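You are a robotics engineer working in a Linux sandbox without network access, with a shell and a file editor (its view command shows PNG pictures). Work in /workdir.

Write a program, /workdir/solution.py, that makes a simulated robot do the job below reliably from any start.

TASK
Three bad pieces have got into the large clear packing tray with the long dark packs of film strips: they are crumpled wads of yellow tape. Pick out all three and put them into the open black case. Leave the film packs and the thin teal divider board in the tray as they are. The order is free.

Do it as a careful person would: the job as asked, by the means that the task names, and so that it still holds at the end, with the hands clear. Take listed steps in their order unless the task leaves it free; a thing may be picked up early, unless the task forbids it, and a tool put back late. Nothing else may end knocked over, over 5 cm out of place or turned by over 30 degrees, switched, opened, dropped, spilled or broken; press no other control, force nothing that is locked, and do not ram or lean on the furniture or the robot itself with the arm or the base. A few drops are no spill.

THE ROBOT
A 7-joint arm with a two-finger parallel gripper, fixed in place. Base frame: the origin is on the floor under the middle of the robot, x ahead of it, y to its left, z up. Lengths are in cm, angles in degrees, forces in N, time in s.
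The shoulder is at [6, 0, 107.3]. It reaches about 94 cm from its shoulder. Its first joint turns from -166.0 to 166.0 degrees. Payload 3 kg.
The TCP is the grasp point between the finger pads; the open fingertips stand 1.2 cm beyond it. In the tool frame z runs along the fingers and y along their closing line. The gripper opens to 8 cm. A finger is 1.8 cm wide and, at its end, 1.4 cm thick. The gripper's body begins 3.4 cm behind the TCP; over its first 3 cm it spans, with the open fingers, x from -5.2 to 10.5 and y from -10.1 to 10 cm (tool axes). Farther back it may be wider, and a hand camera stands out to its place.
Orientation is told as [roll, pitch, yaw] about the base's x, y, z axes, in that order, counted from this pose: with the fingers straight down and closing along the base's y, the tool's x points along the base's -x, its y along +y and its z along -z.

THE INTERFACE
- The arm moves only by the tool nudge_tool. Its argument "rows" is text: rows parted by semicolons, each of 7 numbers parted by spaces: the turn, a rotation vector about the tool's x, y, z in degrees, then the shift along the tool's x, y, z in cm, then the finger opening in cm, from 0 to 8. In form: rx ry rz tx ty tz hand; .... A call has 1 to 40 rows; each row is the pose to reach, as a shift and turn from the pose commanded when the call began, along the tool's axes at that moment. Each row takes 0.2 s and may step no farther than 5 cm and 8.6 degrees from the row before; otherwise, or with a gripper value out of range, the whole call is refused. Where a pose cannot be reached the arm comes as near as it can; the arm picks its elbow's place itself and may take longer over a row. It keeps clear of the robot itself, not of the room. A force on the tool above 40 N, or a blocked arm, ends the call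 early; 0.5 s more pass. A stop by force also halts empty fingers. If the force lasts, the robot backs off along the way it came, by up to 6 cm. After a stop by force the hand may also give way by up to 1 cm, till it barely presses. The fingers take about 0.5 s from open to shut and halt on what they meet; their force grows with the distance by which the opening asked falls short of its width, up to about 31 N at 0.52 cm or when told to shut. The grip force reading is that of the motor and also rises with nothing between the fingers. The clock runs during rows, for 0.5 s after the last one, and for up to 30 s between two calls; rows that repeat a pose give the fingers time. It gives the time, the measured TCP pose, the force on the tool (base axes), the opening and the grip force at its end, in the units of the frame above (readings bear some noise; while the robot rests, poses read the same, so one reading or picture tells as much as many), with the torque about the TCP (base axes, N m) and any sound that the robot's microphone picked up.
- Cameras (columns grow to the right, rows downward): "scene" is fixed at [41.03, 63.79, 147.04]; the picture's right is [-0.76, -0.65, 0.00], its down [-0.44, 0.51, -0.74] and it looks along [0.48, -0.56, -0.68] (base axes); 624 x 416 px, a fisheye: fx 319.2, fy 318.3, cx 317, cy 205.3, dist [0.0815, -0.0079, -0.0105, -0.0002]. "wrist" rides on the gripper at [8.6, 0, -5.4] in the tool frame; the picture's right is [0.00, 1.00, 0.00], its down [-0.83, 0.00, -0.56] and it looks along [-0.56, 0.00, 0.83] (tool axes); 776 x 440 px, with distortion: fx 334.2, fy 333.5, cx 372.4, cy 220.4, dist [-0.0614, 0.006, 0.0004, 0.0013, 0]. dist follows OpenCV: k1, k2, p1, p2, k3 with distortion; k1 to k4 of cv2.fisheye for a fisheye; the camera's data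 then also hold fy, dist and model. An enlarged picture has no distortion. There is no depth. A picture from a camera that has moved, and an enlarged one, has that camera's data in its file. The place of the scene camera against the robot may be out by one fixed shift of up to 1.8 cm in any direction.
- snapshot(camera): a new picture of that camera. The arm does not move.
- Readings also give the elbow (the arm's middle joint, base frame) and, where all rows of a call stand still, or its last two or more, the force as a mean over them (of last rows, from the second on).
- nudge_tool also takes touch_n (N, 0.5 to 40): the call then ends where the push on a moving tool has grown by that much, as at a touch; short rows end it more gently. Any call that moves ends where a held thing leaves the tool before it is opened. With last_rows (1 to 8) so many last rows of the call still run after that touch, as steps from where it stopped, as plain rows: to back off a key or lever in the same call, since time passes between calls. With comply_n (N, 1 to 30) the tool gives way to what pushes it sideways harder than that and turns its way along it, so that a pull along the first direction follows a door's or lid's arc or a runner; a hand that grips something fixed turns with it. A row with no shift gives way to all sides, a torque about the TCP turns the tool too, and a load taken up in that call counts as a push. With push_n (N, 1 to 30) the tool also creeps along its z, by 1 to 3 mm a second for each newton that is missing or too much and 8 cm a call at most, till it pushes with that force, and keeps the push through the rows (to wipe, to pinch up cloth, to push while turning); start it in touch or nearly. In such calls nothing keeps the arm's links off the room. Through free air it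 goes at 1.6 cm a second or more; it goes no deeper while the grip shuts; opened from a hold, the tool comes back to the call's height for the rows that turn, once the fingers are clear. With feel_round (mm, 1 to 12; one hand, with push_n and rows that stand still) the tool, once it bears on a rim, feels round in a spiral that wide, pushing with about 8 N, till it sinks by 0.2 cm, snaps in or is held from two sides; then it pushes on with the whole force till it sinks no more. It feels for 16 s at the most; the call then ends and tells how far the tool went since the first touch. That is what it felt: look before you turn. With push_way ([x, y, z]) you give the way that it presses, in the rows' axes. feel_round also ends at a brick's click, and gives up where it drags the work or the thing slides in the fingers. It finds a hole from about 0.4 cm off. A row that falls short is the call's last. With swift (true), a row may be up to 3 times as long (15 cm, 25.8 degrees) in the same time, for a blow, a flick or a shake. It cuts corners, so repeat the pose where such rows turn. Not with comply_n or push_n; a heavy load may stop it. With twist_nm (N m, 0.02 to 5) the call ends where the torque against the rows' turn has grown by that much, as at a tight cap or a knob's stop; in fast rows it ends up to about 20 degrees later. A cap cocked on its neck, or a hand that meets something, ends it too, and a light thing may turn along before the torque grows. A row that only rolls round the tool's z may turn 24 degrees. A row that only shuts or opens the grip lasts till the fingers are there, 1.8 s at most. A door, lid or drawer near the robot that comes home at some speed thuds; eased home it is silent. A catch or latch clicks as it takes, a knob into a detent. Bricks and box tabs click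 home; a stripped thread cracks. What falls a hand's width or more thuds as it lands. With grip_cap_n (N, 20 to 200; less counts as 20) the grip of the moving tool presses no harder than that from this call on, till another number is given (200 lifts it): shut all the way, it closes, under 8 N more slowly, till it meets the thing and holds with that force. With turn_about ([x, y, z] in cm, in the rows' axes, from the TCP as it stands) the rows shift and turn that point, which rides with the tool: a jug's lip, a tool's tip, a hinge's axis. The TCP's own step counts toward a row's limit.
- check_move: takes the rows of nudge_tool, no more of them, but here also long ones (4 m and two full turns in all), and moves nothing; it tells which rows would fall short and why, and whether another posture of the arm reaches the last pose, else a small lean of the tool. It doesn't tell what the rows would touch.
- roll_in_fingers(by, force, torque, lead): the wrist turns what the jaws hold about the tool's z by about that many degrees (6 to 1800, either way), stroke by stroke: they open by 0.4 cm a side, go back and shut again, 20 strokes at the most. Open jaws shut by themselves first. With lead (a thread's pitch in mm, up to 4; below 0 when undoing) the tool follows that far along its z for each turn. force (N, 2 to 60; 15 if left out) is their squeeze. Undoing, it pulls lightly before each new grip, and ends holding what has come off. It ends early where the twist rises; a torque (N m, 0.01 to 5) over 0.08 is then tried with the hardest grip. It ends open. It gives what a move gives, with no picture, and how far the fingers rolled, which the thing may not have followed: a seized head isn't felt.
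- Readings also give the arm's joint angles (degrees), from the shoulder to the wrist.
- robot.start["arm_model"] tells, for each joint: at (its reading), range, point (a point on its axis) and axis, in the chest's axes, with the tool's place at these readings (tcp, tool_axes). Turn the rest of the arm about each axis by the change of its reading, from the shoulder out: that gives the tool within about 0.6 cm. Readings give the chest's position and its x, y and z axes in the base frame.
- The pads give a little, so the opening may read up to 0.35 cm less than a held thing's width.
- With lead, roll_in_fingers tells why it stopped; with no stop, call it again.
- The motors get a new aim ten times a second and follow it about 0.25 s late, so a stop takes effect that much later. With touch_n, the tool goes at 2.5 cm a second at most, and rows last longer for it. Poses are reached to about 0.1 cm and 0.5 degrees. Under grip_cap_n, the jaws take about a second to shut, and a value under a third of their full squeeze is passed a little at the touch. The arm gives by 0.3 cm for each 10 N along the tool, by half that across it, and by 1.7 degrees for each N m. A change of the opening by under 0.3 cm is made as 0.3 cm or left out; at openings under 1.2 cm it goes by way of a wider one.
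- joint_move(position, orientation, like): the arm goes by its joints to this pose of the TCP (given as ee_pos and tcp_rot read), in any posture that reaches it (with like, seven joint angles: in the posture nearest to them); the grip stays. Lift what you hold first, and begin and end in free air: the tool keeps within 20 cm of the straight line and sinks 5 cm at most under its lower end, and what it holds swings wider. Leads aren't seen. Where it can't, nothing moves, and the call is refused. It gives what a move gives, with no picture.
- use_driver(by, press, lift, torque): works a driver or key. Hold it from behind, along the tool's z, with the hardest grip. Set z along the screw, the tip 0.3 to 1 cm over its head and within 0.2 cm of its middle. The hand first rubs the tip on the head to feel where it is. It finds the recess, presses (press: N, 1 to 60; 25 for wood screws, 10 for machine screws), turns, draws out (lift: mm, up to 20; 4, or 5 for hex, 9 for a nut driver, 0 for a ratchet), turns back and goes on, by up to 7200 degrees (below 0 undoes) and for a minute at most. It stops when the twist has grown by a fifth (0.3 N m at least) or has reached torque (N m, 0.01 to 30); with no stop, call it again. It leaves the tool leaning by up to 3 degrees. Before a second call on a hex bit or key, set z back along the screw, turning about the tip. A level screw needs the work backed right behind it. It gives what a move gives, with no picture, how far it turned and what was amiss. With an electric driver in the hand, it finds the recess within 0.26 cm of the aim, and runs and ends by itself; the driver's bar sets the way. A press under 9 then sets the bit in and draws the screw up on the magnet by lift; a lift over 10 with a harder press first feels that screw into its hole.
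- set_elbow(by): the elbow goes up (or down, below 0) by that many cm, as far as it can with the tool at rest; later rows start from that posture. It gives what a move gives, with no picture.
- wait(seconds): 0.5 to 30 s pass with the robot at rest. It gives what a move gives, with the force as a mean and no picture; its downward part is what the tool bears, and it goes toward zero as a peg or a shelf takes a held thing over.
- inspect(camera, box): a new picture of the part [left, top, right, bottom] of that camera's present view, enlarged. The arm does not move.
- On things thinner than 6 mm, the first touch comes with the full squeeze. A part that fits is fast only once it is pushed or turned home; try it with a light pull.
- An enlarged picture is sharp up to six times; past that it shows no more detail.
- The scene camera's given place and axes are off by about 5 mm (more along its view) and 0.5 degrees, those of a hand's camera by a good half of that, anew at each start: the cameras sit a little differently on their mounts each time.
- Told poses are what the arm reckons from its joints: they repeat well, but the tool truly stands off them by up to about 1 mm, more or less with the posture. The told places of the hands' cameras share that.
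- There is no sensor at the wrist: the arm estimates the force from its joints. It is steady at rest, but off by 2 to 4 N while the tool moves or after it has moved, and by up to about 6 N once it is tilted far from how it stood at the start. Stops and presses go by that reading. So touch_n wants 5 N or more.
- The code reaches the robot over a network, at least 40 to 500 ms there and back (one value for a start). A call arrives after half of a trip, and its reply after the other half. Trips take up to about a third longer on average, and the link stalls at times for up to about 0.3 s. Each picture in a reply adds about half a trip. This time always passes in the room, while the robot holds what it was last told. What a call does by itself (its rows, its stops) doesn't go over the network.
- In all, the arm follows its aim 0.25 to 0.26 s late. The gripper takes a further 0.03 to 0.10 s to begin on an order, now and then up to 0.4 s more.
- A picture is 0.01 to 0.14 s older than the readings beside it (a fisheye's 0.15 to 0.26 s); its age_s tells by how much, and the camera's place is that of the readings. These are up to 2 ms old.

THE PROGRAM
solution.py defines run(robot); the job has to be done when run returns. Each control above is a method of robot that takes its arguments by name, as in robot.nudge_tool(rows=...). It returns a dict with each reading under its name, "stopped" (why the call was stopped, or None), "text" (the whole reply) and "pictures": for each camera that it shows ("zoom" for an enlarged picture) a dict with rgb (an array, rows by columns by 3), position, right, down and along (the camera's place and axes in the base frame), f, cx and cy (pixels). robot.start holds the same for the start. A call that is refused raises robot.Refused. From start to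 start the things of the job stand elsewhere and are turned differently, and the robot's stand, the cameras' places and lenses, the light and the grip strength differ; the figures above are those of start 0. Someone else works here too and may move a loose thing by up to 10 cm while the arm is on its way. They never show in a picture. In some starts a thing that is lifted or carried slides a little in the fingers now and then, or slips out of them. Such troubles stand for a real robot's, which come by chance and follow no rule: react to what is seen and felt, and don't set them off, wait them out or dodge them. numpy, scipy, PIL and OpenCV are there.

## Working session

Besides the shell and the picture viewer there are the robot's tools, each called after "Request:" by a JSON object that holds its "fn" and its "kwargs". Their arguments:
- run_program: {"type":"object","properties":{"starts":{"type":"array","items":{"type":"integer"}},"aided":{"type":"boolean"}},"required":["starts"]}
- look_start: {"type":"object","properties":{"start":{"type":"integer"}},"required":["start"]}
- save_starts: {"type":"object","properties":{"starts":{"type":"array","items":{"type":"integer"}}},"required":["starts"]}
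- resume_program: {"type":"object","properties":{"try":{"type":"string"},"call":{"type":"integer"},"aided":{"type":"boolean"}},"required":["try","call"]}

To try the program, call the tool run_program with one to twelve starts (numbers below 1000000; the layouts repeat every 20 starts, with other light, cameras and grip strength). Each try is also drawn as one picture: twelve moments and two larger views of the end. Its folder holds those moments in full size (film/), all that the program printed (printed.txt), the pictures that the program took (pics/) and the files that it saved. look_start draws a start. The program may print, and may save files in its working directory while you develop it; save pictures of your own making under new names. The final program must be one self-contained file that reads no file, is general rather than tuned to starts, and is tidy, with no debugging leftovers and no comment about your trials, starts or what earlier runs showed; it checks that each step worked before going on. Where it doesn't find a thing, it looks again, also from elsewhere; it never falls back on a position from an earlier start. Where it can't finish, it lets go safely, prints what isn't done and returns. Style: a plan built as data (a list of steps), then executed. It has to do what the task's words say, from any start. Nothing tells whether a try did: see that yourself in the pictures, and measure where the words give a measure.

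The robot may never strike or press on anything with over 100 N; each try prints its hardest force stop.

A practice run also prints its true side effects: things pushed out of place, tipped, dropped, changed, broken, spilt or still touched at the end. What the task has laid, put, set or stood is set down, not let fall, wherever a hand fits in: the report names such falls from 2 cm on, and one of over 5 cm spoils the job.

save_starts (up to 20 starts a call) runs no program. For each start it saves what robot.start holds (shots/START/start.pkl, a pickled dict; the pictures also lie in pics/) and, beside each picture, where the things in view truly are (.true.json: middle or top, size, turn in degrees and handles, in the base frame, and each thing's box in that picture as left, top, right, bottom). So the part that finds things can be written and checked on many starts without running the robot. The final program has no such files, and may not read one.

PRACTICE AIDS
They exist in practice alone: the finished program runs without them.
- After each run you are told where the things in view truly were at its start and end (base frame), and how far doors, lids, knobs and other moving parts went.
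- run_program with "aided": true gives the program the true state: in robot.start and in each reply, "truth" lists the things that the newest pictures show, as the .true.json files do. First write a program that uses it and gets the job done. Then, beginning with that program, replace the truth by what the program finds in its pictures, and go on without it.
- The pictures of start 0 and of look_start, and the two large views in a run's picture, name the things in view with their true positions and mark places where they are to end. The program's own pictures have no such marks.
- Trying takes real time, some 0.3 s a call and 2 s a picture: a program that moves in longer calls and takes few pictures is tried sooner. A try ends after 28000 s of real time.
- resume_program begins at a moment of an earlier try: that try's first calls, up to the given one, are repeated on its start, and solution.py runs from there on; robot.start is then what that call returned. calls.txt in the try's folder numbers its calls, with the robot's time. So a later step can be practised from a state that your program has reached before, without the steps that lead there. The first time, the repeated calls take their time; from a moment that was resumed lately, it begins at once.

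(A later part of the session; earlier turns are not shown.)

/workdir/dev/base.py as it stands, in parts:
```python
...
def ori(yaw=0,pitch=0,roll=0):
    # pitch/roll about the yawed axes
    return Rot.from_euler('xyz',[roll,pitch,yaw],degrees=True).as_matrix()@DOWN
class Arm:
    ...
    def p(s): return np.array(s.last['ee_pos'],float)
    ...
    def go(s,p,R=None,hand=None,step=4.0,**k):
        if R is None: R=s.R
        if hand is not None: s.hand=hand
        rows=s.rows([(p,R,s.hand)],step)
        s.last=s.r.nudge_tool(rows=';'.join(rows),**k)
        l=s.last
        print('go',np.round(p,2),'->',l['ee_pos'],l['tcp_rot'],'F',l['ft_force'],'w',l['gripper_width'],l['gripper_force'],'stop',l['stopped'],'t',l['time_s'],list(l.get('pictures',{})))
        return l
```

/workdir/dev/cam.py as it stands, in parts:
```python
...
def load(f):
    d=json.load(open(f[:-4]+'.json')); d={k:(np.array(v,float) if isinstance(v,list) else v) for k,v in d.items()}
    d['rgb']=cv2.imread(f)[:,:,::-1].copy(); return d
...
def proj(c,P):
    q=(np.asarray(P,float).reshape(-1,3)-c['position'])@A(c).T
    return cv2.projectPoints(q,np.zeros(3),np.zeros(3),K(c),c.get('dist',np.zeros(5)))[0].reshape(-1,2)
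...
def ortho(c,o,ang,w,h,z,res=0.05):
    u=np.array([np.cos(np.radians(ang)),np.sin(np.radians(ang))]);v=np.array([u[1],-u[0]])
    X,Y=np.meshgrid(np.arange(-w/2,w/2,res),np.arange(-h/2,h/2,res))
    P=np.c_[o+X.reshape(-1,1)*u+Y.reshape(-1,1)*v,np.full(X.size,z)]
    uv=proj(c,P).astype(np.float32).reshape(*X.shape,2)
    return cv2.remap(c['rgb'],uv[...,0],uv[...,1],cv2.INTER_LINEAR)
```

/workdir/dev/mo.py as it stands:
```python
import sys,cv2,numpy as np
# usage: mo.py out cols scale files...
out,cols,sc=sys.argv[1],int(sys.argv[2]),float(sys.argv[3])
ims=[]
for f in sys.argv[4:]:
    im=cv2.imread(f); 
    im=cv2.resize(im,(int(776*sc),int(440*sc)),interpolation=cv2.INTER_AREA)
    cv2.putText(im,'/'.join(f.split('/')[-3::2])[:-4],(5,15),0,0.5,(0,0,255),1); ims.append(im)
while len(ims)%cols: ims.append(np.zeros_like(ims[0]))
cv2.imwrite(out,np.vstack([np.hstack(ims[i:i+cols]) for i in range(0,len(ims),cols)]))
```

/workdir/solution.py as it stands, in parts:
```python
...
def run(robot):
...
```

```bash
cd /workdir; cat > dev/data.py <<'E'
import json,glob,sys
sys.path.insert(0,'/workdir/dev')
from cam import *
def data(run='007'):
    out={}
    for d in sorted(glob.glob(f'/workdir/runs/{run}_start*')):
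        s=int(d.split('start')[1]); fs=sorted(glob.glob(d+'/pics/*wrist.png'))
        log=json.load(open(d+'/log.json'))
        out[s]=[('start',fs[0],log[0][1])]+[(t,f,tr) for (t,tr),f in zip(log,fs[1:])]
    return out
E
python3 - <<'E'
import sys,subprocess; sys.path.insert(0,'dev')
from data import *
D=data()
for s in (4,6,7): print(s,[(t,[x['centre'][:2] for x in tr if x['name'][0]=='s']) for t,f,tr in D[s]])
fs=[D[s][i][1] for s in (4,6,7,10) for i in (2,6,8,10)]
subprocess.run(['python3','dev/mo.py','dev/a.png','4','0.55']+fs)
E
```

```text
4 [('start', [[84.1, 14.8]]), ('sA', [[84.1, 14.8]]), ('sB', [[84.1, 14.8]]), ('wo', [[84.1, 14.8]]), ('wo', [[84.1, 14.8]]), ('wo', [[84.1, 14.8]]), ('c1', [[84.1, 14.8]]), ('c2', [[84.1, 14.8]]), ('h1', [[88.5, 17.4]]), ('h2', [[88.5, 17.4]]), ('h3', [[88.5, 17.4]])]
6 [('start', [[80.6, 4.2]]), ('sA', [[80.6, 4.2]]), ('sB', [[80.6, 4.2]]), ('wo', [[80.6, 4.2]]), ('wo', [[80.6, 4.2]]), ('wo', [[80.6, 4.2]]), ('c1', [[80.6, 4.2]]), ('c2', [[80.6, 4.2]]), ('h1', [[73.9, 2.6]]), ('h2', [[73.9, 2.6]]), ('h3', [[73.9, 2.6]])]
7 [('start', [[77.1, 14.9]]), ('sA', [[77.1, 14.9]]), ('sB', [[77.1, 14.9]]), ('wo', [[77.1, 14.9]]), ('wo', [[77.1, 14.9]]), ('wo', [[77.1, 14.9]]), ('c1', [[77.1, 14.9]]), ('c2', [[77.1, 14.9]]), ('h1', [[81.1, 22.1]]), ('h2', [[81.1, 22.1]]), ('h3', [[81.1, 22.1]])]
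```

View /workdir/dev/a.png

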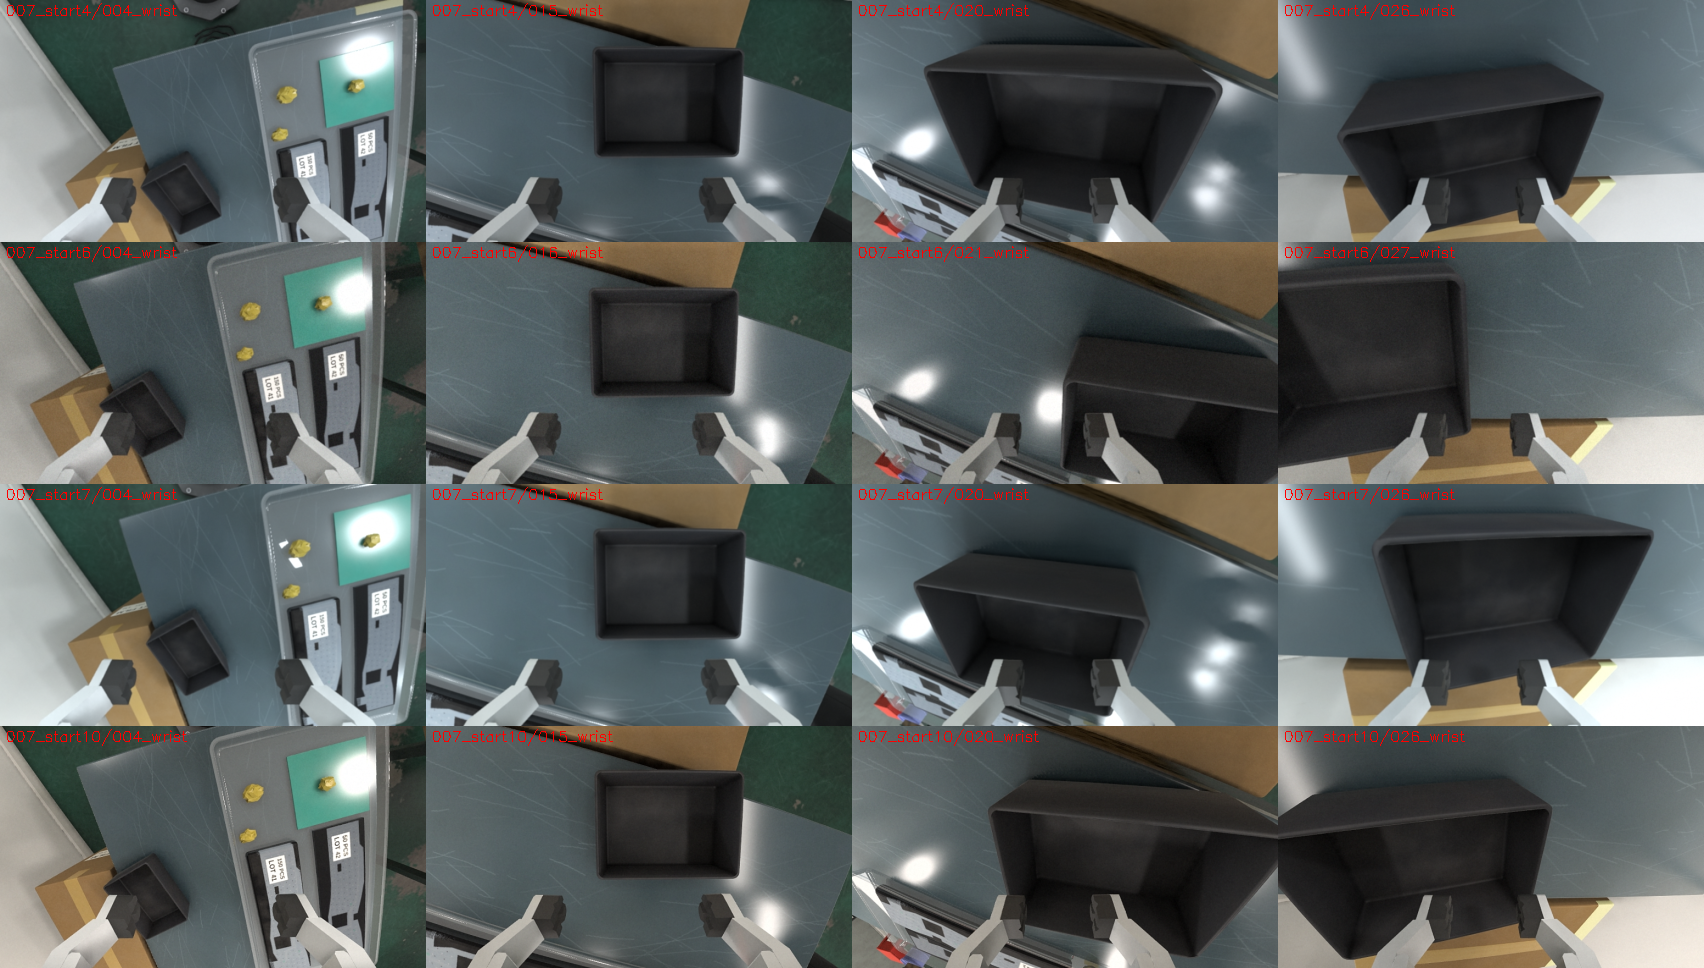

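```bash
cd /workdir; python3 - <<'E'
import sys; sys.path.insert(0,'dev')
from data import *
D=data()
np.set_printoptions(linewidth=200,precision=2,suppress=True)
for s in (0,6,10,16):
  t,f,tr=D[s][6]; c=load(f); T=[x for x in tr if x['name'][0]=='s'][0]
  o=ortho(c,np.array(T['centre'][:2]),T['yaw'],24,20,82.1,0.1).astype(float)
  g=o.mean(2)
  print(s,'L',g[70:130,17:36].mean(0).round().astype(int)); print(s,'R',g[70:130,::-1][:,16:35].mean(0).round().astype(int))
  print(s,'T',g[22:41,70:170].mean(1).round().astype(int)); print(s,'B',g[::-1][21:40,70:170].mean(1).round().astype(int))
rows=[]
for s in (0,6,10,16):
  r=[]
  for i in (1,2,8):
    im=cv2.GaussianBlur(load(D[s][i][1])['rgb'].astype(np.float32),(0,0),1.5)+4
    L=np.log(im); gr=L[...,1]-L[...,0]; 
    v=np.dstack([np.clip((L.mean(2)-3)*110,0,255),np.clip(gr*500+100,0,255),np.clip((L[...,1]-L[...,2])*500+100,0,255)])
    v=np.dstack([np.clip((L[...,1]-(L[...,0]+L[...,2])/2)*900+100,0,255)]*3)
    r.append(cv2.resize(v.astype(np.uint8),None,fx=.5,fy=.5))
  rows.append(np.hstack(r))
cv2.imwrite('dev/a.png',np.vstack(rows))
for s in D:
  t,f,tr=D[s][1]; c=load(f); out=[]
  for x in tr:
    if x['name'][0] in 'ws':
      u,v=proj(c,x['centre'])[0].astype(int); p=c['rgb'][v-5:v+6,u-5:u+6].reshape(-1,3).mean(0)
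      out.append(p.round().astype(int) if x['name'][0]=='s' else cv2.cvtColor(np.float32([[p/255]]),cv2.COLOR_RGB2HSV)[0,0])
  T=[x for x in tr if x['name'][0]=='s'][0]
  u,v=proj(c,[T['centre'][0]-16,T['centre'][1]+3,74.5])[0].astype(int)
  print(s,*out,c['rgb'][v-5:v+6,u-5:u+6].reshape(-1,3).mean(0).round())
E
```

```text
0 L [182 186 190 194 198 201 205 208 209 148  76  63  53  45  43  41  40  39  38]
0 R [79 78 78 77 77 75 74 73 72 66 61 66 59 45 44 39 37 34 32]
0 T [82 81 80 79 78 78 77 77 76 75 74 74 74 73 76 68 51 42 41]
0 B [48 47 46 45 49 53 61 68 56 48 46 44 43 42 42 41 41 40 40]
6 L [180 183 188 192 196 199 202 206 207 210 211 212 212 213 188 105  66  55  46]
6 R [73 72 72 71 70 68 59 60 64 51 42 40 37 35 33 32 30 27 26]
6 T [73 72 72 71 70 69 69 68 69 70 71 59 44 39 36 33 31 30 29]
6 B [59 57 55 53 52 50 49 48 46 46 52 55 64 67 53 46 45 44 43]
10 L [166 171 175 179 182 185 188 191 193 195 201 161  65  60  48  40  38  37  36]
10 R [69 69 69 68 67 66 65 65 64 52 56 60 43 41 38 35 32 30 28]
10 T [73 72 71 71 70 70 69 69 69 68 68 67 67 67 69 59 43 38 37]
10 B [46 45 43 42 41 44 47 55 65 53 43 43 41 40 39 39 38 37 36]
16 L [186 191 195 199 203 207 210 212 215 219 174  81  66  55  46  43  42  41  40]
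16 R [79 78 77 76 75 75 74 61 65 68 50 44 42 39 37 35 33 31 29]
16 T [77 77 76 75 75 75 74 73 73 73 73 72 74 68 50 40 39 37 34]
16 B [55 53 52 50 50 58 61 70 74 57 50 49 46 45 45 44 44 44 43]
0 [53.35  0.56  0.71] [47 48 50] [54.47  0.43  0.79] [53.43  0.57  0.74] [69. 87. 94.]
1 [48.66  0.6   0.65] [34 34 35] [48.42  0.53  0.63] [48.77  0.6   0.64] [61. 73. 77.]
10 [46.89  0.62  0.72] [44 41 39] [46.87  0.59  0.76] [47.    0.62  0.72] [68. 78. 81.]
13 [46.97  0.61  0.67] [45 42 40] [46.46  0.54  0.68] [47.22  0.63  0.68] [65. 74. 77.]
16 [49.92  0.59  0.7 ] [42 41 41] [49.87  0.52  0.73] [49.86  0.6   0.69] [67. 80. 85.]
2 [48.96  0.6   0.77] [47 45 44] [48.98  0.57  0.79] [49.01  0.61  0.77] [73. 87. 90.]
3 [47.88  0.61  0.58] [38 36 35] [47.39  0.5   0.62] [47.95  0.63  0.6 ] [55. 64. 67.]
4 [50.8   0.57  0.73] [47 48 49] [51.77  0.52  0.71] [50.99  0.57  0.72] [72. 88. 96.]
6 [48.48  0.6   0.75] [43 41 41] [48.55  0.58  0.77] [48.59  0.6   0.72] [71. 83. 87.]
7 [52.63  0.56  0.73] [52 53 55] [53.22  0.43  0.78] [52.71  0.57  0.76] [73. 91. 99.]
8 [49.09  0.6   0.73] [44 43 43] [48.98  0.52  0.79] [49.17  0.59  0.73] [71. 85. 89.]
9 [49.41  0.59  0.67] [43 42 42] [49.34  0.52  0.7 ] [49.61  0.61  0.67] [63. 76. 80.]
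```

View /workdir/dev/a.png

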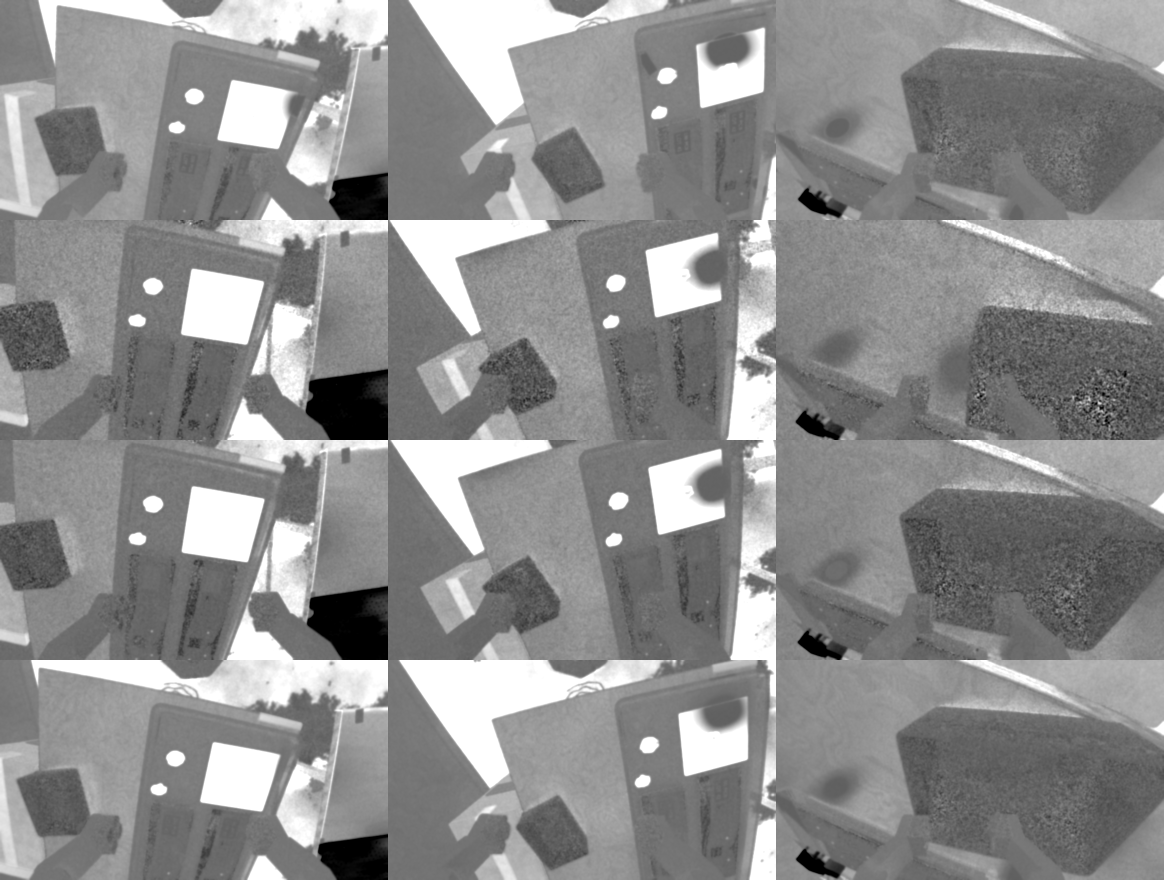

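```bash
cd /workdir; sed "s/^        print('go'.*/        pass/" dev/base.py > solution.py; cat >> solution.py <<'E'
def run(robot):
    a=Arm(robot)
    c=[t for t in robot.start['truth'] if t['name'].startswith('stor')][0]
    C=np.array(c['centre'][:2]); u=np.array([.7071,.7071]); v=np.array([.7071,-.7071])
    a.go([60,20,100],ori(20),hand=1.5)
    a.go([66,20,92],ori(-45))
    out=[]
    # outside the near long wall (b=-7); yaw -45: camera away from the case; yaw 135: camera toward the case
    for yaw,ds in ((-45,(1.6,2.2,2.8,3.6,4.6,5.6)),(135,(3.0,4.5,6,7,8,9,10,11))):
        a.go([*(C-12*v),90],ori(45)); a.go([*(C-12*v),90],ori(yaw))
        for d in ds:
            C=np.array([t for t in a.last['truth'] if t['name'].startswith('stor')][0]['centre'][:2])
            p=C-(7+d)*v; R=ori(yaw)
            a.go([*p,85],R); a.go([*p,80],R)
            l=a.go([*p,75.9],R,touch_n=5,step=0.25)
            C2=np.array([t for t in l['truth'] if t['name'].startswith('stor')][0]['centre'][:2])
            out.append(f"yaw{yaw} d{d}: depth {82.1-a.p[2]:.2f} {'T' if l['stopped'] else '-'} push {(C2-C)@v:.1f}")
            a.go([*a.p[:2],85],R)
    print('; '.join(out))
E
```

```text
(no output)
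```

Request:
{"fn": "run_program", "kwargs": {"starts": [5], "aided": true}}

```text
start 5: the program ran to its end; ended at 119 s after 62 calls; force stops 0; side effects: none; picture: runs/008_start5/film.png
truly, at the start (base frame, cm): wad of used tape middle [47.4, 30.4, 76.2], turned -45.0 degrees; storage case middle [80.6, 11.3, 78.3], turned 45.0 degrees; wad of used tape middle [40.4, 47.3, 76.3], turned -45.0 degrees; wad of used tape middle [58.0, 32.6, 76.1], turned -45.0 degrees
truly, at the end (base frame, cm): wad of used tape middle [47.4, 30.4, 76.2], turned -45.0 degrees; storage case middle [80.7, 11.4, 78.3], turned 45.0 degrees; wad of used tape middle [40.4, 47.3, 76.3], turned -45.0 degrees; wad of used tape middle [58.0, 32.6, 76.1], turned -45.0 degrees; thick film pack middle [79.0, 50.7, 76.2]; packing tray middle [64.3, 53.5, 76.2], turned -61.0 degrees; divider board middle [40.0, 49.0, 75.0], turned -59.0 degrees; thin film pack middle [68.5, 66.7, 75.3], its own corners [[52.3, 49.0, 75.3], [91.9, 72.4, 75.3], [84.8, 84.5, 75.3], [45.1, 61.1, 75.3]], 100% lying open
yaw-45 d1.6: depth 3.64 T push 0.1; yaw-45 d2.2: depth 6.17 - push 0.0; yaw-45 d2.8: depth 4.52 T push 0.0; yaw-45 d3.6: depth 4.52 T push 0.0; yaw-45 d4.6: depth 4.51 T push 0.1; yaw-45 d5.6: depth 6.22 - push 0.0; yaw135 d3.0: depth 6.28 - push 0.0; yaw135 d4.5: depth 6.15 - push 0.0; yaw135 d6: depth 6.18 - push 0.0; yaw135 d7: depth 6.23 - push 0.0; yaw135 d8: depth 5.76 T push -0.1; yaw135 d9: depth 5.09 T push -0.1; yaw135 d10: depth 5.61 T push 0.0; yaw135 d11: depth 6.19 - push 0.0
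```

```bash
cd /workdir; cat > dev/main.py <<'E'
"""Move the three wads of yellow tape from the packing tray into the black case.

Everything is found with the wrist camera. Lengths are in cm, angles in degrees.
A pose is [x, y, z, yaw, pitch, roll] of the TCP in the base frame; a positive
pitch leans the fingers toward the camera's side of the hand.
"""
from collections import namedtuple
from itertools import combinations, product

import cv2
import numpy as np
from scipy import ndimage
from scipy.spatial.transform import Rotation

WADS = 3
ROUNDS = 14                 # how often the plan is taken up again after a setback

# The robot
FINGERS_DOWN = np.diag([-1.0, 1.0, -1.0])
CAMERA_MOUNT = np.array([8.6, 0.0, -5.4])
WRIST_BACK, WRIST_ASIDE = 20.7, 8.8     # the wrist's centre, seen from the TCP
ARM_LENGTH = 71.2           # shoulder to wrist, a little short of full stretch
YAW_RANGE = (-95, 185)      # tool yaw against the arm's heading that the last joint allows
FULL_OPEN = 8.0
FINGERTIP = 1.2
HAND_BOXES = [              # x, y and z spans in the tool frame
    ((-1.9, 1.9), (-10.1, 10.1), (-6.2, -3.4)),     # body
    ((-3.0, 3.0), (-10.4, 10.4), (-9.0, -6.2)),     # body, farther back
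    ((-5.2, -2.6), (-2.6, 2.6), (-9.0, -4.5)),      # housing opposite the camera
    ((7.6, 10.6), (-2.0, 2.0), (-9.0, -5.0)),       # camera
]
MAX_ROWS = 40
TRAVEL_PACE, FEEL_PACE, TURN_PACE = 2.6, 0.3, 6.0   # per row
TOUCH_N = 6.0

# The work
WAD_SPAN = (2.4, 7.5)       # what a wad may measure, seen from above
WAD_HEIGHT = 2.6
CASE_SPAN = (9.0, 32.0)     # what the case's opening may measure
CASE_WALL = 0.4
TRAY_WALL = 2.6             # width of the tray's sloping wall, seen from above
FINGER_PLAY = 0.8           # between a wad and each open finger
WALL_MARGIN = 0.7           # between the hand and the case's walls
MAX_FALL = 4.0
LOOK_HEIGHT, LOOK_PITCH = 23.0, 22.0
# Places to survey from: heading against the first sighting, and the camera's radius.
STATIONS = [(8, 43), (-17, 55), (-42, 46), (35, 46), (-70, 42), (62, 42), (-10, 32), (-100, 40)]

Wad = namedtuple("Wad", "centre outline ray area")
Case = namedtuple("Case", "x y yaw length width rim")       # the rim's inner edge
Grasp = namedtuple("Grasp", "pose opening width")
Spot = namedtuple("Spot", "along across height turn pitch roll")    # in the case's frame
Step = namedtuple("Step", "label action until needs_free_hand")


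class Setback(Exception):
    """A step did not work out."""


# ---------------------------------------------------------------- geometry

def heading(point):
    return np.degrees(np.arctan2(point[1], point[0]))


def direction(angle):
    return np.array([np.cos(np.radians(angle)), np.sin(np.radians(angle))])


def plane_axes(angle):
    return np.array([direction(angle), direction(angle + 90)])


def tool_axes(yaw, pitch, roll):
    return Rotation.from_euler("ZYX", [yaw, pitch, roll], degrees=True).as_matrix() @ FINGERS_DOWN


def unwound(yaw, point):
    """The same yaw, counted within the turn that the last joint makes at this point."""
    lowest = heading(point) + np.mean(YAW_RANGE) - 180
    return (yaw - lowest) % 360 + lowest


def yaw_allowed(yaw, point):
    return YAW_RANGE[0] <= unwound(yaw, point) - heading(point) <= YAW_RANGE[1]


def make_pose(position, yaw, pitch=0.0, roll=0.0):
    return np.array([*position, unwound(yaw, position), pitch, roll], float)


def camera_pose(eye, yaw, pitch):
    """The pose that puts the camera at eye."""
    return make_pose(eye - tool_axes(yaw, pitch, 0) @ CAMERA_MOUNT, yaw, pitch)


def at_height(pose, z):
    return np.array([*pose[:2], z, *pose[3:]])


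def lifted(flat, z):
    return np.concatenate([flat, np.full((*np.shape(flat)[:-1], 1), z)], axis=-1)


def distance(a, b):
    return float(np.hypot(a[0] - b[0], a[1] - b[1]))


def meeting_point(ray_a, ray_b):
    """Where two rays (origin, unit direction) come closest, and the gap left there."""
    (a, u), (b, v) = ray_a, ray_b
    s, t = np.linalg.lstsq(np.column_stack([u, -v]), b - a, rcond=None)[0]
    return (a + s * u + b + t * v) / 2, np.linalg.norm(a + s * u - b - t * v)


def box_skin(spans, spacing=0.8):
    """Points on a box's sides and on the face that looks along the fingers."""
    ticks = [np.linspace(low, high, int(np.ceil((high - low) / spacing)) + 1) for low, high in spans]
    points = np.array(list(product(*ticks)))
    return points[np.isin(points[:, 0], spans[0]) | np.isin(points[:, 1], spans[1])
                  | (points[:, 2] == spans[2][1])]


HAND_BODY = np.vstack([box_skin(spans) for spans in HAND_BOXES])


def finger_points(opening, side, grow=0.0):
    """Points round one finger, in the tool frame."""
    sections = [(FINGERTIP + grow, 1.1), (0.0, 1.4), (-1.7, 2.0), (-3.4, 2.6)]
    return np.array([(x, side * (opening / 2 + y), z) for z, thick in sections
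                     for x in (-0.9 - grow, 0.0, 0.9 + grow) for y in (-grow, thick + grow)])


def held_wad_points(width):
    """Points on the lower half of a wad between the fingers, in the tool frame."""
    around, below = np.meshgrid(np.radians(np.arange(0, 360, 30)), np.radians([0, 30, 60, 90]))
    ball = np.stack([np.cos(around) * np.cos(below), np.sin(around) * np.cos(below), np.sin(below)], -1)
    return ball.reshape(-1, 3) * [2.6, width / 2, WAD_HEIGHT / 2] + [0, 0, 0.3]


class Grid:
    """A level square raster about a centre, its rows and columns turned by yaw."""

    def __init__(self, centre, half, cell, yaw=0.0):
        self.centre, self.half, self.cell, self.axes = np.array(centre[:2]), half, cell, plane_axes(yaw)
        ticks = np.arange(-half, half + cell / 2, cell)
        self.local = np.stack(np.meshgrid(ticks, ticks, indexing="ij"), -1)
        self.points = self.centre + self.local @ self.axes

    def read(self, raster, points):
        index = np.rint(((points - self.centre) @ self.axes.T + self.half) / self.cell).astype(int)
        index = np.clip(index, 0, len(raster) - 1)
        return raster[index[..., 0], index[..., 1]]

    def gap_to(self, mask):
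        return ndimage.distance_transform_edt(~mask) * self.cell if mask.any() else np.full(mask.shape, 99.0)

    def opened(self, mask, radius):
        """The mask without its parts that are thinner than a disc of this radius."""
        return self.gap_to(self.gap_to(~mask) > radius) <= radius

    def patches(self, mask):
        labels, count = ndimage.label(mask)
        return [labels == k for k in range(1, count + 1)]


# ---------------------------------------------------------------- pictures

class View:
    """A picture of the wrist camera, with its geometry and its colour classes."""

    def __init__(self, picture, pose, opening, holding=False):
        self.eye = np.array(picture["position"], float)
        self.axes = np.array([picture["right"], picture["down"], picture["along"]], float)
        self.lens = np.array([[picture["f"], 0, picture["cx"]],
                              [0, picture.get("fy", picture["f"]), picture["cy"]], [0, 0, 1]], float)
        self.dist = np.array(picture.get("dist", np.zeros(5)), float)
        rgb = picture["rgb"].astype(np.float32)
        sharp, soft = cv2.GaussianBlur(rgb, (0, 0), 0.9), cv2.GaussianBlur(rgb, (0, 0), 2.2)

        hue, saturation, value = cv2.split(cv2.cvtColor(sharp / 255, cv2.COLOR_RGB2HSV))
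        self.yellow = (hue > 39) & (hue < 72) & (saturation > 0.33) & (value > 0.16)
        self.brown = (hue > 18) & (hue <= 39) & (saturation > 0.3)
        self.saturation = saturation
        self.grey = sharp.mean(axis=2)
        # The table, the floor and the cardboard are all greener than the case and the tray.
        logs = np.log(soft + 4)
        self.tinted = logs[..., 1] - (logs[..., 0] + logs[..., 2]) / 2 > 0.02
        self.black = ~self.tinted & (soft.mean(axis=2) < 68)

        parts = [finger_points(opening, side, grow=0.6) for side in (-1, 1)]
        if holding:
            parts.append(np.array(list(product((-3.3, 3.3), (-opening / 2, opening / 2), (-1.5, 1.7)))))
        hidden = np.zeros(self.grey.shape, np.uint8)
        for part in parts:
            pixels = self.project(pose[:3] + part @ tool_axes(*pose[3:]).T)
            cv2.fillConvexPoly(hidden, cv2.convexHull(np.rint(pixels).astype(np.int32)), 1)
        self.clear = np.pad(hidden[2:-2, 2:-2] == 0, 2)

    def project(self, points):
        local = (points - self.eye) @ self.axes.T
        x, y = (local[..., k] / np.maximum(local[..., 2], 1e-3) for k in (0, 1))
        k1, k2, p1, p2, k3 = self.dist
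        r2 = np.minimum(x * x + y * y, 4.0)
        radial = 1 + r2 * (k1 + r2 * (k2 + r2 * k3))
        bent = np.stack([x * (radial + 2 * p1 * y + 2 * p2 * x) + p2 * r2,
                         y * (radial + 2 * p1 * y + 2 * p2 * x) + p1 * r2], -1)
        pixels = bent * np.diag(self.lens)[:2] + self.lens[:2, 2]
        return np.where((local[..., 2:] > 0.5) & (r2[..., None] < 4.0), pixels, -1000.0)

    def rays(self, pixels):
        flat = cv2.undistortPoints(np.array(pixels, float).reshape(-1, 1, 2), self.lens, self.dist)
        rays = lifted(flat.reshape(-1, 2), 1.0) @ self.axes
        return rays / np.linalg.norm(rays, axis=1, keepdims=True)

    def on_level(self, rays, z):
        return self.eye + rays * ((z - self.eye[2]) / np.minimum(rays[..., 2:], -0.05))

    def sample(self, points, *layers):
        """The layers' values where these points appear; zero outside the picture."""
        pixels = self.project(points)
        return [ndimage.map_coordinates(layer, [pixels[..., 1], pixels[..., 0]],
                                        order=0 if layer.dtype == bool else 1) for layer in layers]

    def yellow_lumps(self):
        """Rays round each whole, strongly yellow lump; the tape on cardboard is left out."""
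        lumps = []
        labels, _ = ndimage.label(ndimage.binary_opening(self.yellow, np.ones((3, 3))))
        for k, box in enumerate(ndimage.find_objects(labels), 1):
            box = tuple(slice(max(s.start - 8, 0), s.stop + 8) for s in box)
            blob = ndimage.binary_fill_holes(labels[box] == k)
            fringe = ndimage.binary_dilation(blob, iterations=2)
            around = ndimage.binary_dilation(fringe, iterations=5) & ~fringe
            if (blob.sum() < 80 or not self.clear[box][fringe].all() or self.brown[box][around].mean() > 0.4
                    or np.percentile(self.saturation[box][blob], 75) < 0.47):
                continue
            for lump in split_at_necks(blob):
                rows, columns = np.nonzero(lump)
                hull = cv2.convexHull(np.column_stack([columns + box[1].start, rows + box[0].start]))
                lumps.append(self.rays(hull))
        return lumps

    def wad(self, lump, z):
        """The lump as a wad lying at height z, or None if it has not a wad's size and shape."""
        outline = self.on_level(lump, z)[:, :2].astype(np.float32)
        narrow, wide = sorted(cv2.minAreaRect(outline)[1])
        if not (WAD_SPAN[0] < narrow and wide < WAD_SPAN[1] and wide < 2 * narrow):
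            return None
        moments = cv2.moments(outline)
        centre = np.array([moments["m10"] / moments["m00"], moments["m01"] / moments["m00"], z])
        ray = (self.eye, (centre - self.eye) / np.linalg.norm(centre - self.eye))
        return Wad(centre, outline - centre[:2], ray, moments["m00"])

    def wads(self, z):
        found = [self.wad(lump, z) for lump in self.yellow_lumps()]
        return [wad for wad in found if wad is not None]

    def lump_ray(self, lump):
        middle = (lump.min(axis=0) + lump.max(axis=0)) / 2
        return self.eye, middle / np.linalg.norm(middle)


def split_at_necks(blob):
    """Part a blob into the round lumps that touch in it."""
    depth = ndimage.distance_transform_edt(blob)
    cores, count = ndimage.label(depth > 0.68 * depth.max(), np.ones((3, 3)))
    nearest = cores[tuple(ndimage.distance_transform_edt(cores == 0, return_indices=True)[1])]
    return [blob & (nearest == k) for k in range(1, count + 1)]


def wad_level(views):
    """The height of the wads' middles, from lumps that match between views; None if in doubt."""
    heights = []
    sightings = [(view, lump) for view in views for lump in view.yellow_lumps()]
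    for (view_a, a), (view_b, b) in combinations(sightings, 2):
        ray_a, ray_b = view_a.lump_ray(a), view_b.lump_ray(b)
        if view_a is view_b or ray_a[1] @ ray_b[1] > np.cos(np.radians(10)):
            continue
        point, gap = meeting_point(ray_a, ray_b)
        if gap < 1.0 and point[2] < min(view_a.eye[2], view_b.eye[2]) - 12:
            wad_a, wad_b = view_a.wad(a, point[2]), view_b.wad(b, point[2])
            if wad_a and wad_b and 0.6 < wad_a.area / wad_b.area < 1.67:
                heights.append(point[2])
    groups = [[z for z in heights if abs(z - height) < 1.2] for height in heights]
    best = max(groups, key=len, default=[])
    return float(np.median(best)) if len(best) >= 2 else None


def black_boxes(views, z):
    """Middles of the case-sized patches that are black in every view, the best seen first."""
    grid = Grid((0, 0), 110, 0.5)
    seen, black = np.sum([view.sample(lifted(grid.points, z), view.clear, view.black & view.clear)
                          for view in views], axis=0)
    found = []
    for patch in grid.patches(grid.opened((seen > 0) & (black == seen), 3.0)):
        middle, area = grid.points[patch].mean(axis=0), patch.sum() * grid.cell ** 2
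        if CASE_SPAN[0] ** 2 < area < CASE_SPAN[1] ** 2 and 32 < np.linalg.norm(middle) < 105:
            found.append((seen[patch].mean() * min(area, 200), middle))
    return [middle for _, middle in sorted(found, key=lambda entry: -entry[0])]


def case_outline(view, near, rim):
    """The rectangle round the black patch nearest to a place, seen from above; None without one."""
    grid = Grid(near, 28, 0.2)
    black, = view.sample(lifted(grid.points, rim), (view.black | (view.yellow & ~view.brown)) & view.clear)
    solid = grid.opened(ndimage.binary_fill_holes(ndimage.binary_closing(black, iterations=3)), 2.2)
    dark, = view.sample(lifted(grid.points, rim), view.black)
    patches = [grid.points[patch] for patch in grid.patches(solid)
               if (patch & dark).sum() * grid.cell ** 2 > 25]
    if not patches:
        return None
    points = min(patches, key=lambda p: distance(p.mean(axis=0), near) - np.sqrt(len(p)) * grid.cell)
    (x, y), (a, b), yaw = cv2.minAreaRect(points.astype(np.float32))
    return Case(x, y, yaw if a > b else yaw + 90, max(a, b) - CASE_WALL, min(a, b) - CASE_WALL, rim)


def rim_contrast(view, cases):
    """For each case and side: how much lighter the rim is than the inside, and how much is in view."""
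    x, y, yaw, length, width, rim = (column[:, None, None] for column in np.transpose(cases))
    normals = np.array([(1, 0), (-1, 0), (0, 1), (0, -1)], float)[:, None]
    square = normals + np.linspace(-0.8, 0.8, 15)[:, None] * normals[..., ::-1]
    cos, sin = np.cos(np.radians(yaw)), np.sin(np.radians(yaw))
    samples = []
    for offset in (0.17, -0.22):
        a = square[..., 0] * length / 2 + offset * normals[..., 0]
        b = square[..., 1] * width / 2 + offset * normals[..., 1]
        points = np.stack([x + a * cos - b * sin, y + a * sin + b * cos, rim + 0 * a], -1)
        samples.append(view.sample(points, view.grey, view.clear, view.tinted))
    (edge, edge_seen, _), (inside, inside_seen, tinted) = samples
    seen = edge_seen & inside_seen
    contrast = np.clip(np.log((edge + 4) / (inside + 4)), -0.1, np.where(edge < 115, 0.6, 0.25))
    contrast *= seen * (inside < 75) * np.where(tinted, 0.5, 1.0)
    return contrast.sum(axis=2) / np.maximum(seen.sum(axis=2), 1), seen.mean(axis=2)


def fit_rim(view, case, resize):
    """Lay the case's rim onto the picture, close to where it is; None if it does not fit there."""
    def best(case, shifts_along, shifts_across, turns, longer=(0,), wider=(0,)):
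        steps = np.array(list(product(shifts_along, shifts_across, turns, longer, wider)))
        cases = np.array(case) + np.column_stack([steps[:, :2] @ plane_axes(case.yaw), steps[:, 2:],
                                                  np.zeros(len(steps))])
        contrast, seen = rim_contrast(view, cases)
        return Case(*cases[np.argmax((contrast * np.sqrt(seen)).sum(axis=1))])

    coarse, fine = np.linspace(-1.2, 1.2, 17), np.linspace(-0.15, 0.15, 7)
    for _ in range(2 if resize else 0):
        case = best(case, coarse, [0], [-2, -1, 0, 1, 2], longer=1.5 * coarse)
        case = best(case, [0], coarse, [-2, -1, 0, 1, 2], wider=1.5 * coarse)
    case = best(case, coarse, coarse, np.arange(-4, 4.1))
    case = best(case, fine, fine, np.linspace(-0.6, 0.6, 5))
    if resize:
        case = best(case, fine, [0], [0], longer=2 * fine)
        case = best(case, [0], fine, [0], wider=2 * fine)
    contrast, seen = (values[0] for values in rim_contrast(view, [case]))
    judged = seen > 0.3
    fits = judged.sum() >= (4 if resize else 3) and contrast[judged].min() > 0.1 and contrast[judged].mean() > 0.2
    return case if fits and CASE_SPAN[0] < case.width <= case.length < CASE_SPAN[1] else None


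def in_case(case, points, margin=0.0):
    local = np.abs((points[..., :2] - case[:2]) @ plane_axes(case.yaw).T)
    return (local[..., 0] < case.length / 2 + margin) & (local[..., 1] < case.width / 2 + margin)


def finger_obstacles(view, wad):
    """A raster round a wad with the distance to packs, other wads and the tray's wall."""
    grid = Grid(wad.centre, 11, 0.15)
    black, yellow, tinted, grey, clear = view.sample(
        lifted(grid.points, wad.centre[2] + 0.7), view.black, view.yellow, view.tinted, view.grey, view.clear)
    own = np.linalg.norm(grid.local, axis=-1) < np.linalg.norm(wad.outline, axis=1).max() + 0.4
    things = grid.opened((black | yellow) & clear & ~own, 0.25)
    table = grid.opened(tinted & (grey < 105) & clear & ~yellow & ~black, 1.0)
    around = ndimage.binary_dilation(own, iterations=5) & ~own
    if table[around].mean() > 0.4:
        wall = grid.opened(~tinted & ~black & (grey < 170) & clear, 0.8)
    else:
        wall = grid.gap_to(table) < TRAY_WALL
    return grid, grid.gap_to(things) - grid.gap_to(~things), grid.gap_to(wall) - grid.gap_to(~wall)


# ---------------------------------------------------------------- the arm

class Arm:
    """Absolute poses on top of the robot's relative rows."""

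    def __init__(self, robot):
        self.robot, self.state = robot, robot.start
        self.shoulder = np.add(self.state["chest position"], self.state["arm_model"]["point"][1])
        self.hand = FULL_OPEN       # the opening asked for
        self.holding = False

    @property
    def pose(self):
        roll, pitch, yaw = self.state["tcp_rot"]
        return make_pose(self.state["ee_pos"], yaw, pitch, roll)

    @property
    def opening(self):
        return self.state["gripper_width"]

    def overreach(self, positions, axes):
        """How far the wrist would lie beyond the arm's length."""
        back = positions - WRIST_BACK * axes[:, 2] - self.shoulder
        along = back @ axes[:, 2]
        aside = np.sqrt(np.maximum((back ** 2).sum(axis=-1) - along ** 2, 0))
        return np.hypot(along, aside - WRIST_ASIDE) - ARM_LENGTH

    def within_reach(self, pose):
        """The pose, drawn toward the shoulder as far as the arm's length needs."""
        pose, axes = pose.copy(), tool_axes(*pose[3:])
        for _ in range(3):
            pose[:2] -= max(self.overreach(pose[:3], axes), 0) * direction(heading(pose[:3] - self.shoulder))
        return pose

    def send(self, rows, **options):
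        text = "; ".join(" ".join(f"{value:.3f}" for value in (*row, self.hand)) for row in rows)
        self.state = self.robot.nudge_tool(rows=text, **options)
        if self.holding and self.opening < 1.2:
            self.holding = False
            raise Setback("the wad slipped out of the fingers")

    def glide(self, target, pace, **options):
        """Go straight toward a pose; tells whether something stopped the move."""
        start = self.pose
        change = target - start
        count = int(max(np.linalg.norm(change[:3]) / pace, np.linalg.norm(change[3:]) / TURN_PACE)) + 1
        path = [self.within_reach(start + change * (k + 1) / count) for k in range(count)]
        for first in range(0, count, MAX_ROWS):
            here = self.pose
            back = tool_axes(*here[3:]).T
            self.send([(*Rotation.from_matrix(back @ tool_axes(*pose[3:])).as_rotvec(degrees=True),
                        *back @ (pose[:3] - here[:3])) for pose in path[first:first + MAX_ROWS]], **options)
            if self.state["stopped"]:
                return True
        return False

    def go(self, target, pace=TRAVEL_PACE):
        """Go to a pose through free air and make sure of having arrived."""
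        target = self.within_reach(target)
        for _ in range(2):
            if self.glide(target, pace):
                reason = self.state["stopped"]
                self.send([np.zeros(6)] * 2)
                raise Setback(f"the move was stopped: {reason}")
            miss = self.pose - target
            if np.linalg.norm(miss[:3]) < 0.4 and np.linalg.norm(miss[3:]) < 2:
                return
        raise Setback("the arm fell short of its pose")

    def feel_down(self, target, expected):
        """Sink gently toward a pose till a touch; one above the expected height is felt for twice."""
        for _ in range(2):
            touched = self.glide(target, FEEL_PACE, touch_n=TOUCH_N)
            if not touched or self.pose[2] < expected:
                break
        return touched

    def grip(self, opening):
        self.hand = opening
        self.holding = False
        self.send([np.zeros(6)] * 2)

    def view(self, picture=None):
        picture = picture or self.robot.snapshot(camera="wrist")["pictures"]["wrist"]
        return View(picture, self.pose, self.opening, self.holding)

    def sees_wad_in_fingers(self):
        view, pose = self.view(), self.pose
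        between = np.array(list(product(np.linspace(-1, 1, 7), np.linspace(-0.8, 0.8, 5), [0.0])))
        return view.sample(pose[:3] + between @ tool_axes(*pose[3:]).T, view.yellow)[0].mean() > 0.4


# ---------------------------------------------------------------- the job

class Job:
    """What is known of the work, and the steps that do it."""

    def __init__(self, robot):
        self.arm = Arm(robot)
        self.first_view = self.arm.view(robot.start["pictures"]["wrist"])
        self.bearing = heading(self.arm.pose)
        self.level = None           # height of the middle of a wad that lies in the tray
        self.loose = []             # places of the wads outside the case
        self.case = None
        self.case_places = []       # where the case may be, till it has been measured
        self.contents = np.zeros((0, 2))    # yellow points in the case, in its frame
        self.wad_areas = []
        self.counted = 0            # wads seen in the case
        self.done = 0               # wads taken as put away
        self.failed_grasps = []
        self.grasp = self.spot = self.picked_at = None

    @property
    def floor(self):
        return self.level - WAD_HEIGHT / 2

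    @property
    def travel_height(self):
        return self.case.rim + 5 if self.case else self.level + 18 if self.level else self.arm.pose[2]

    # -------- getting about

    def rise(self):
        pose = self.arm.pose
        if pose[2] < self.travel_height - 0.5:
            self.arm.go(at_height(pose, self.travel_height), pace=1.8)

    def travel(self, target, opening=FULL_OPEN):
        """Up, across above the case's rim, and down to the target."""
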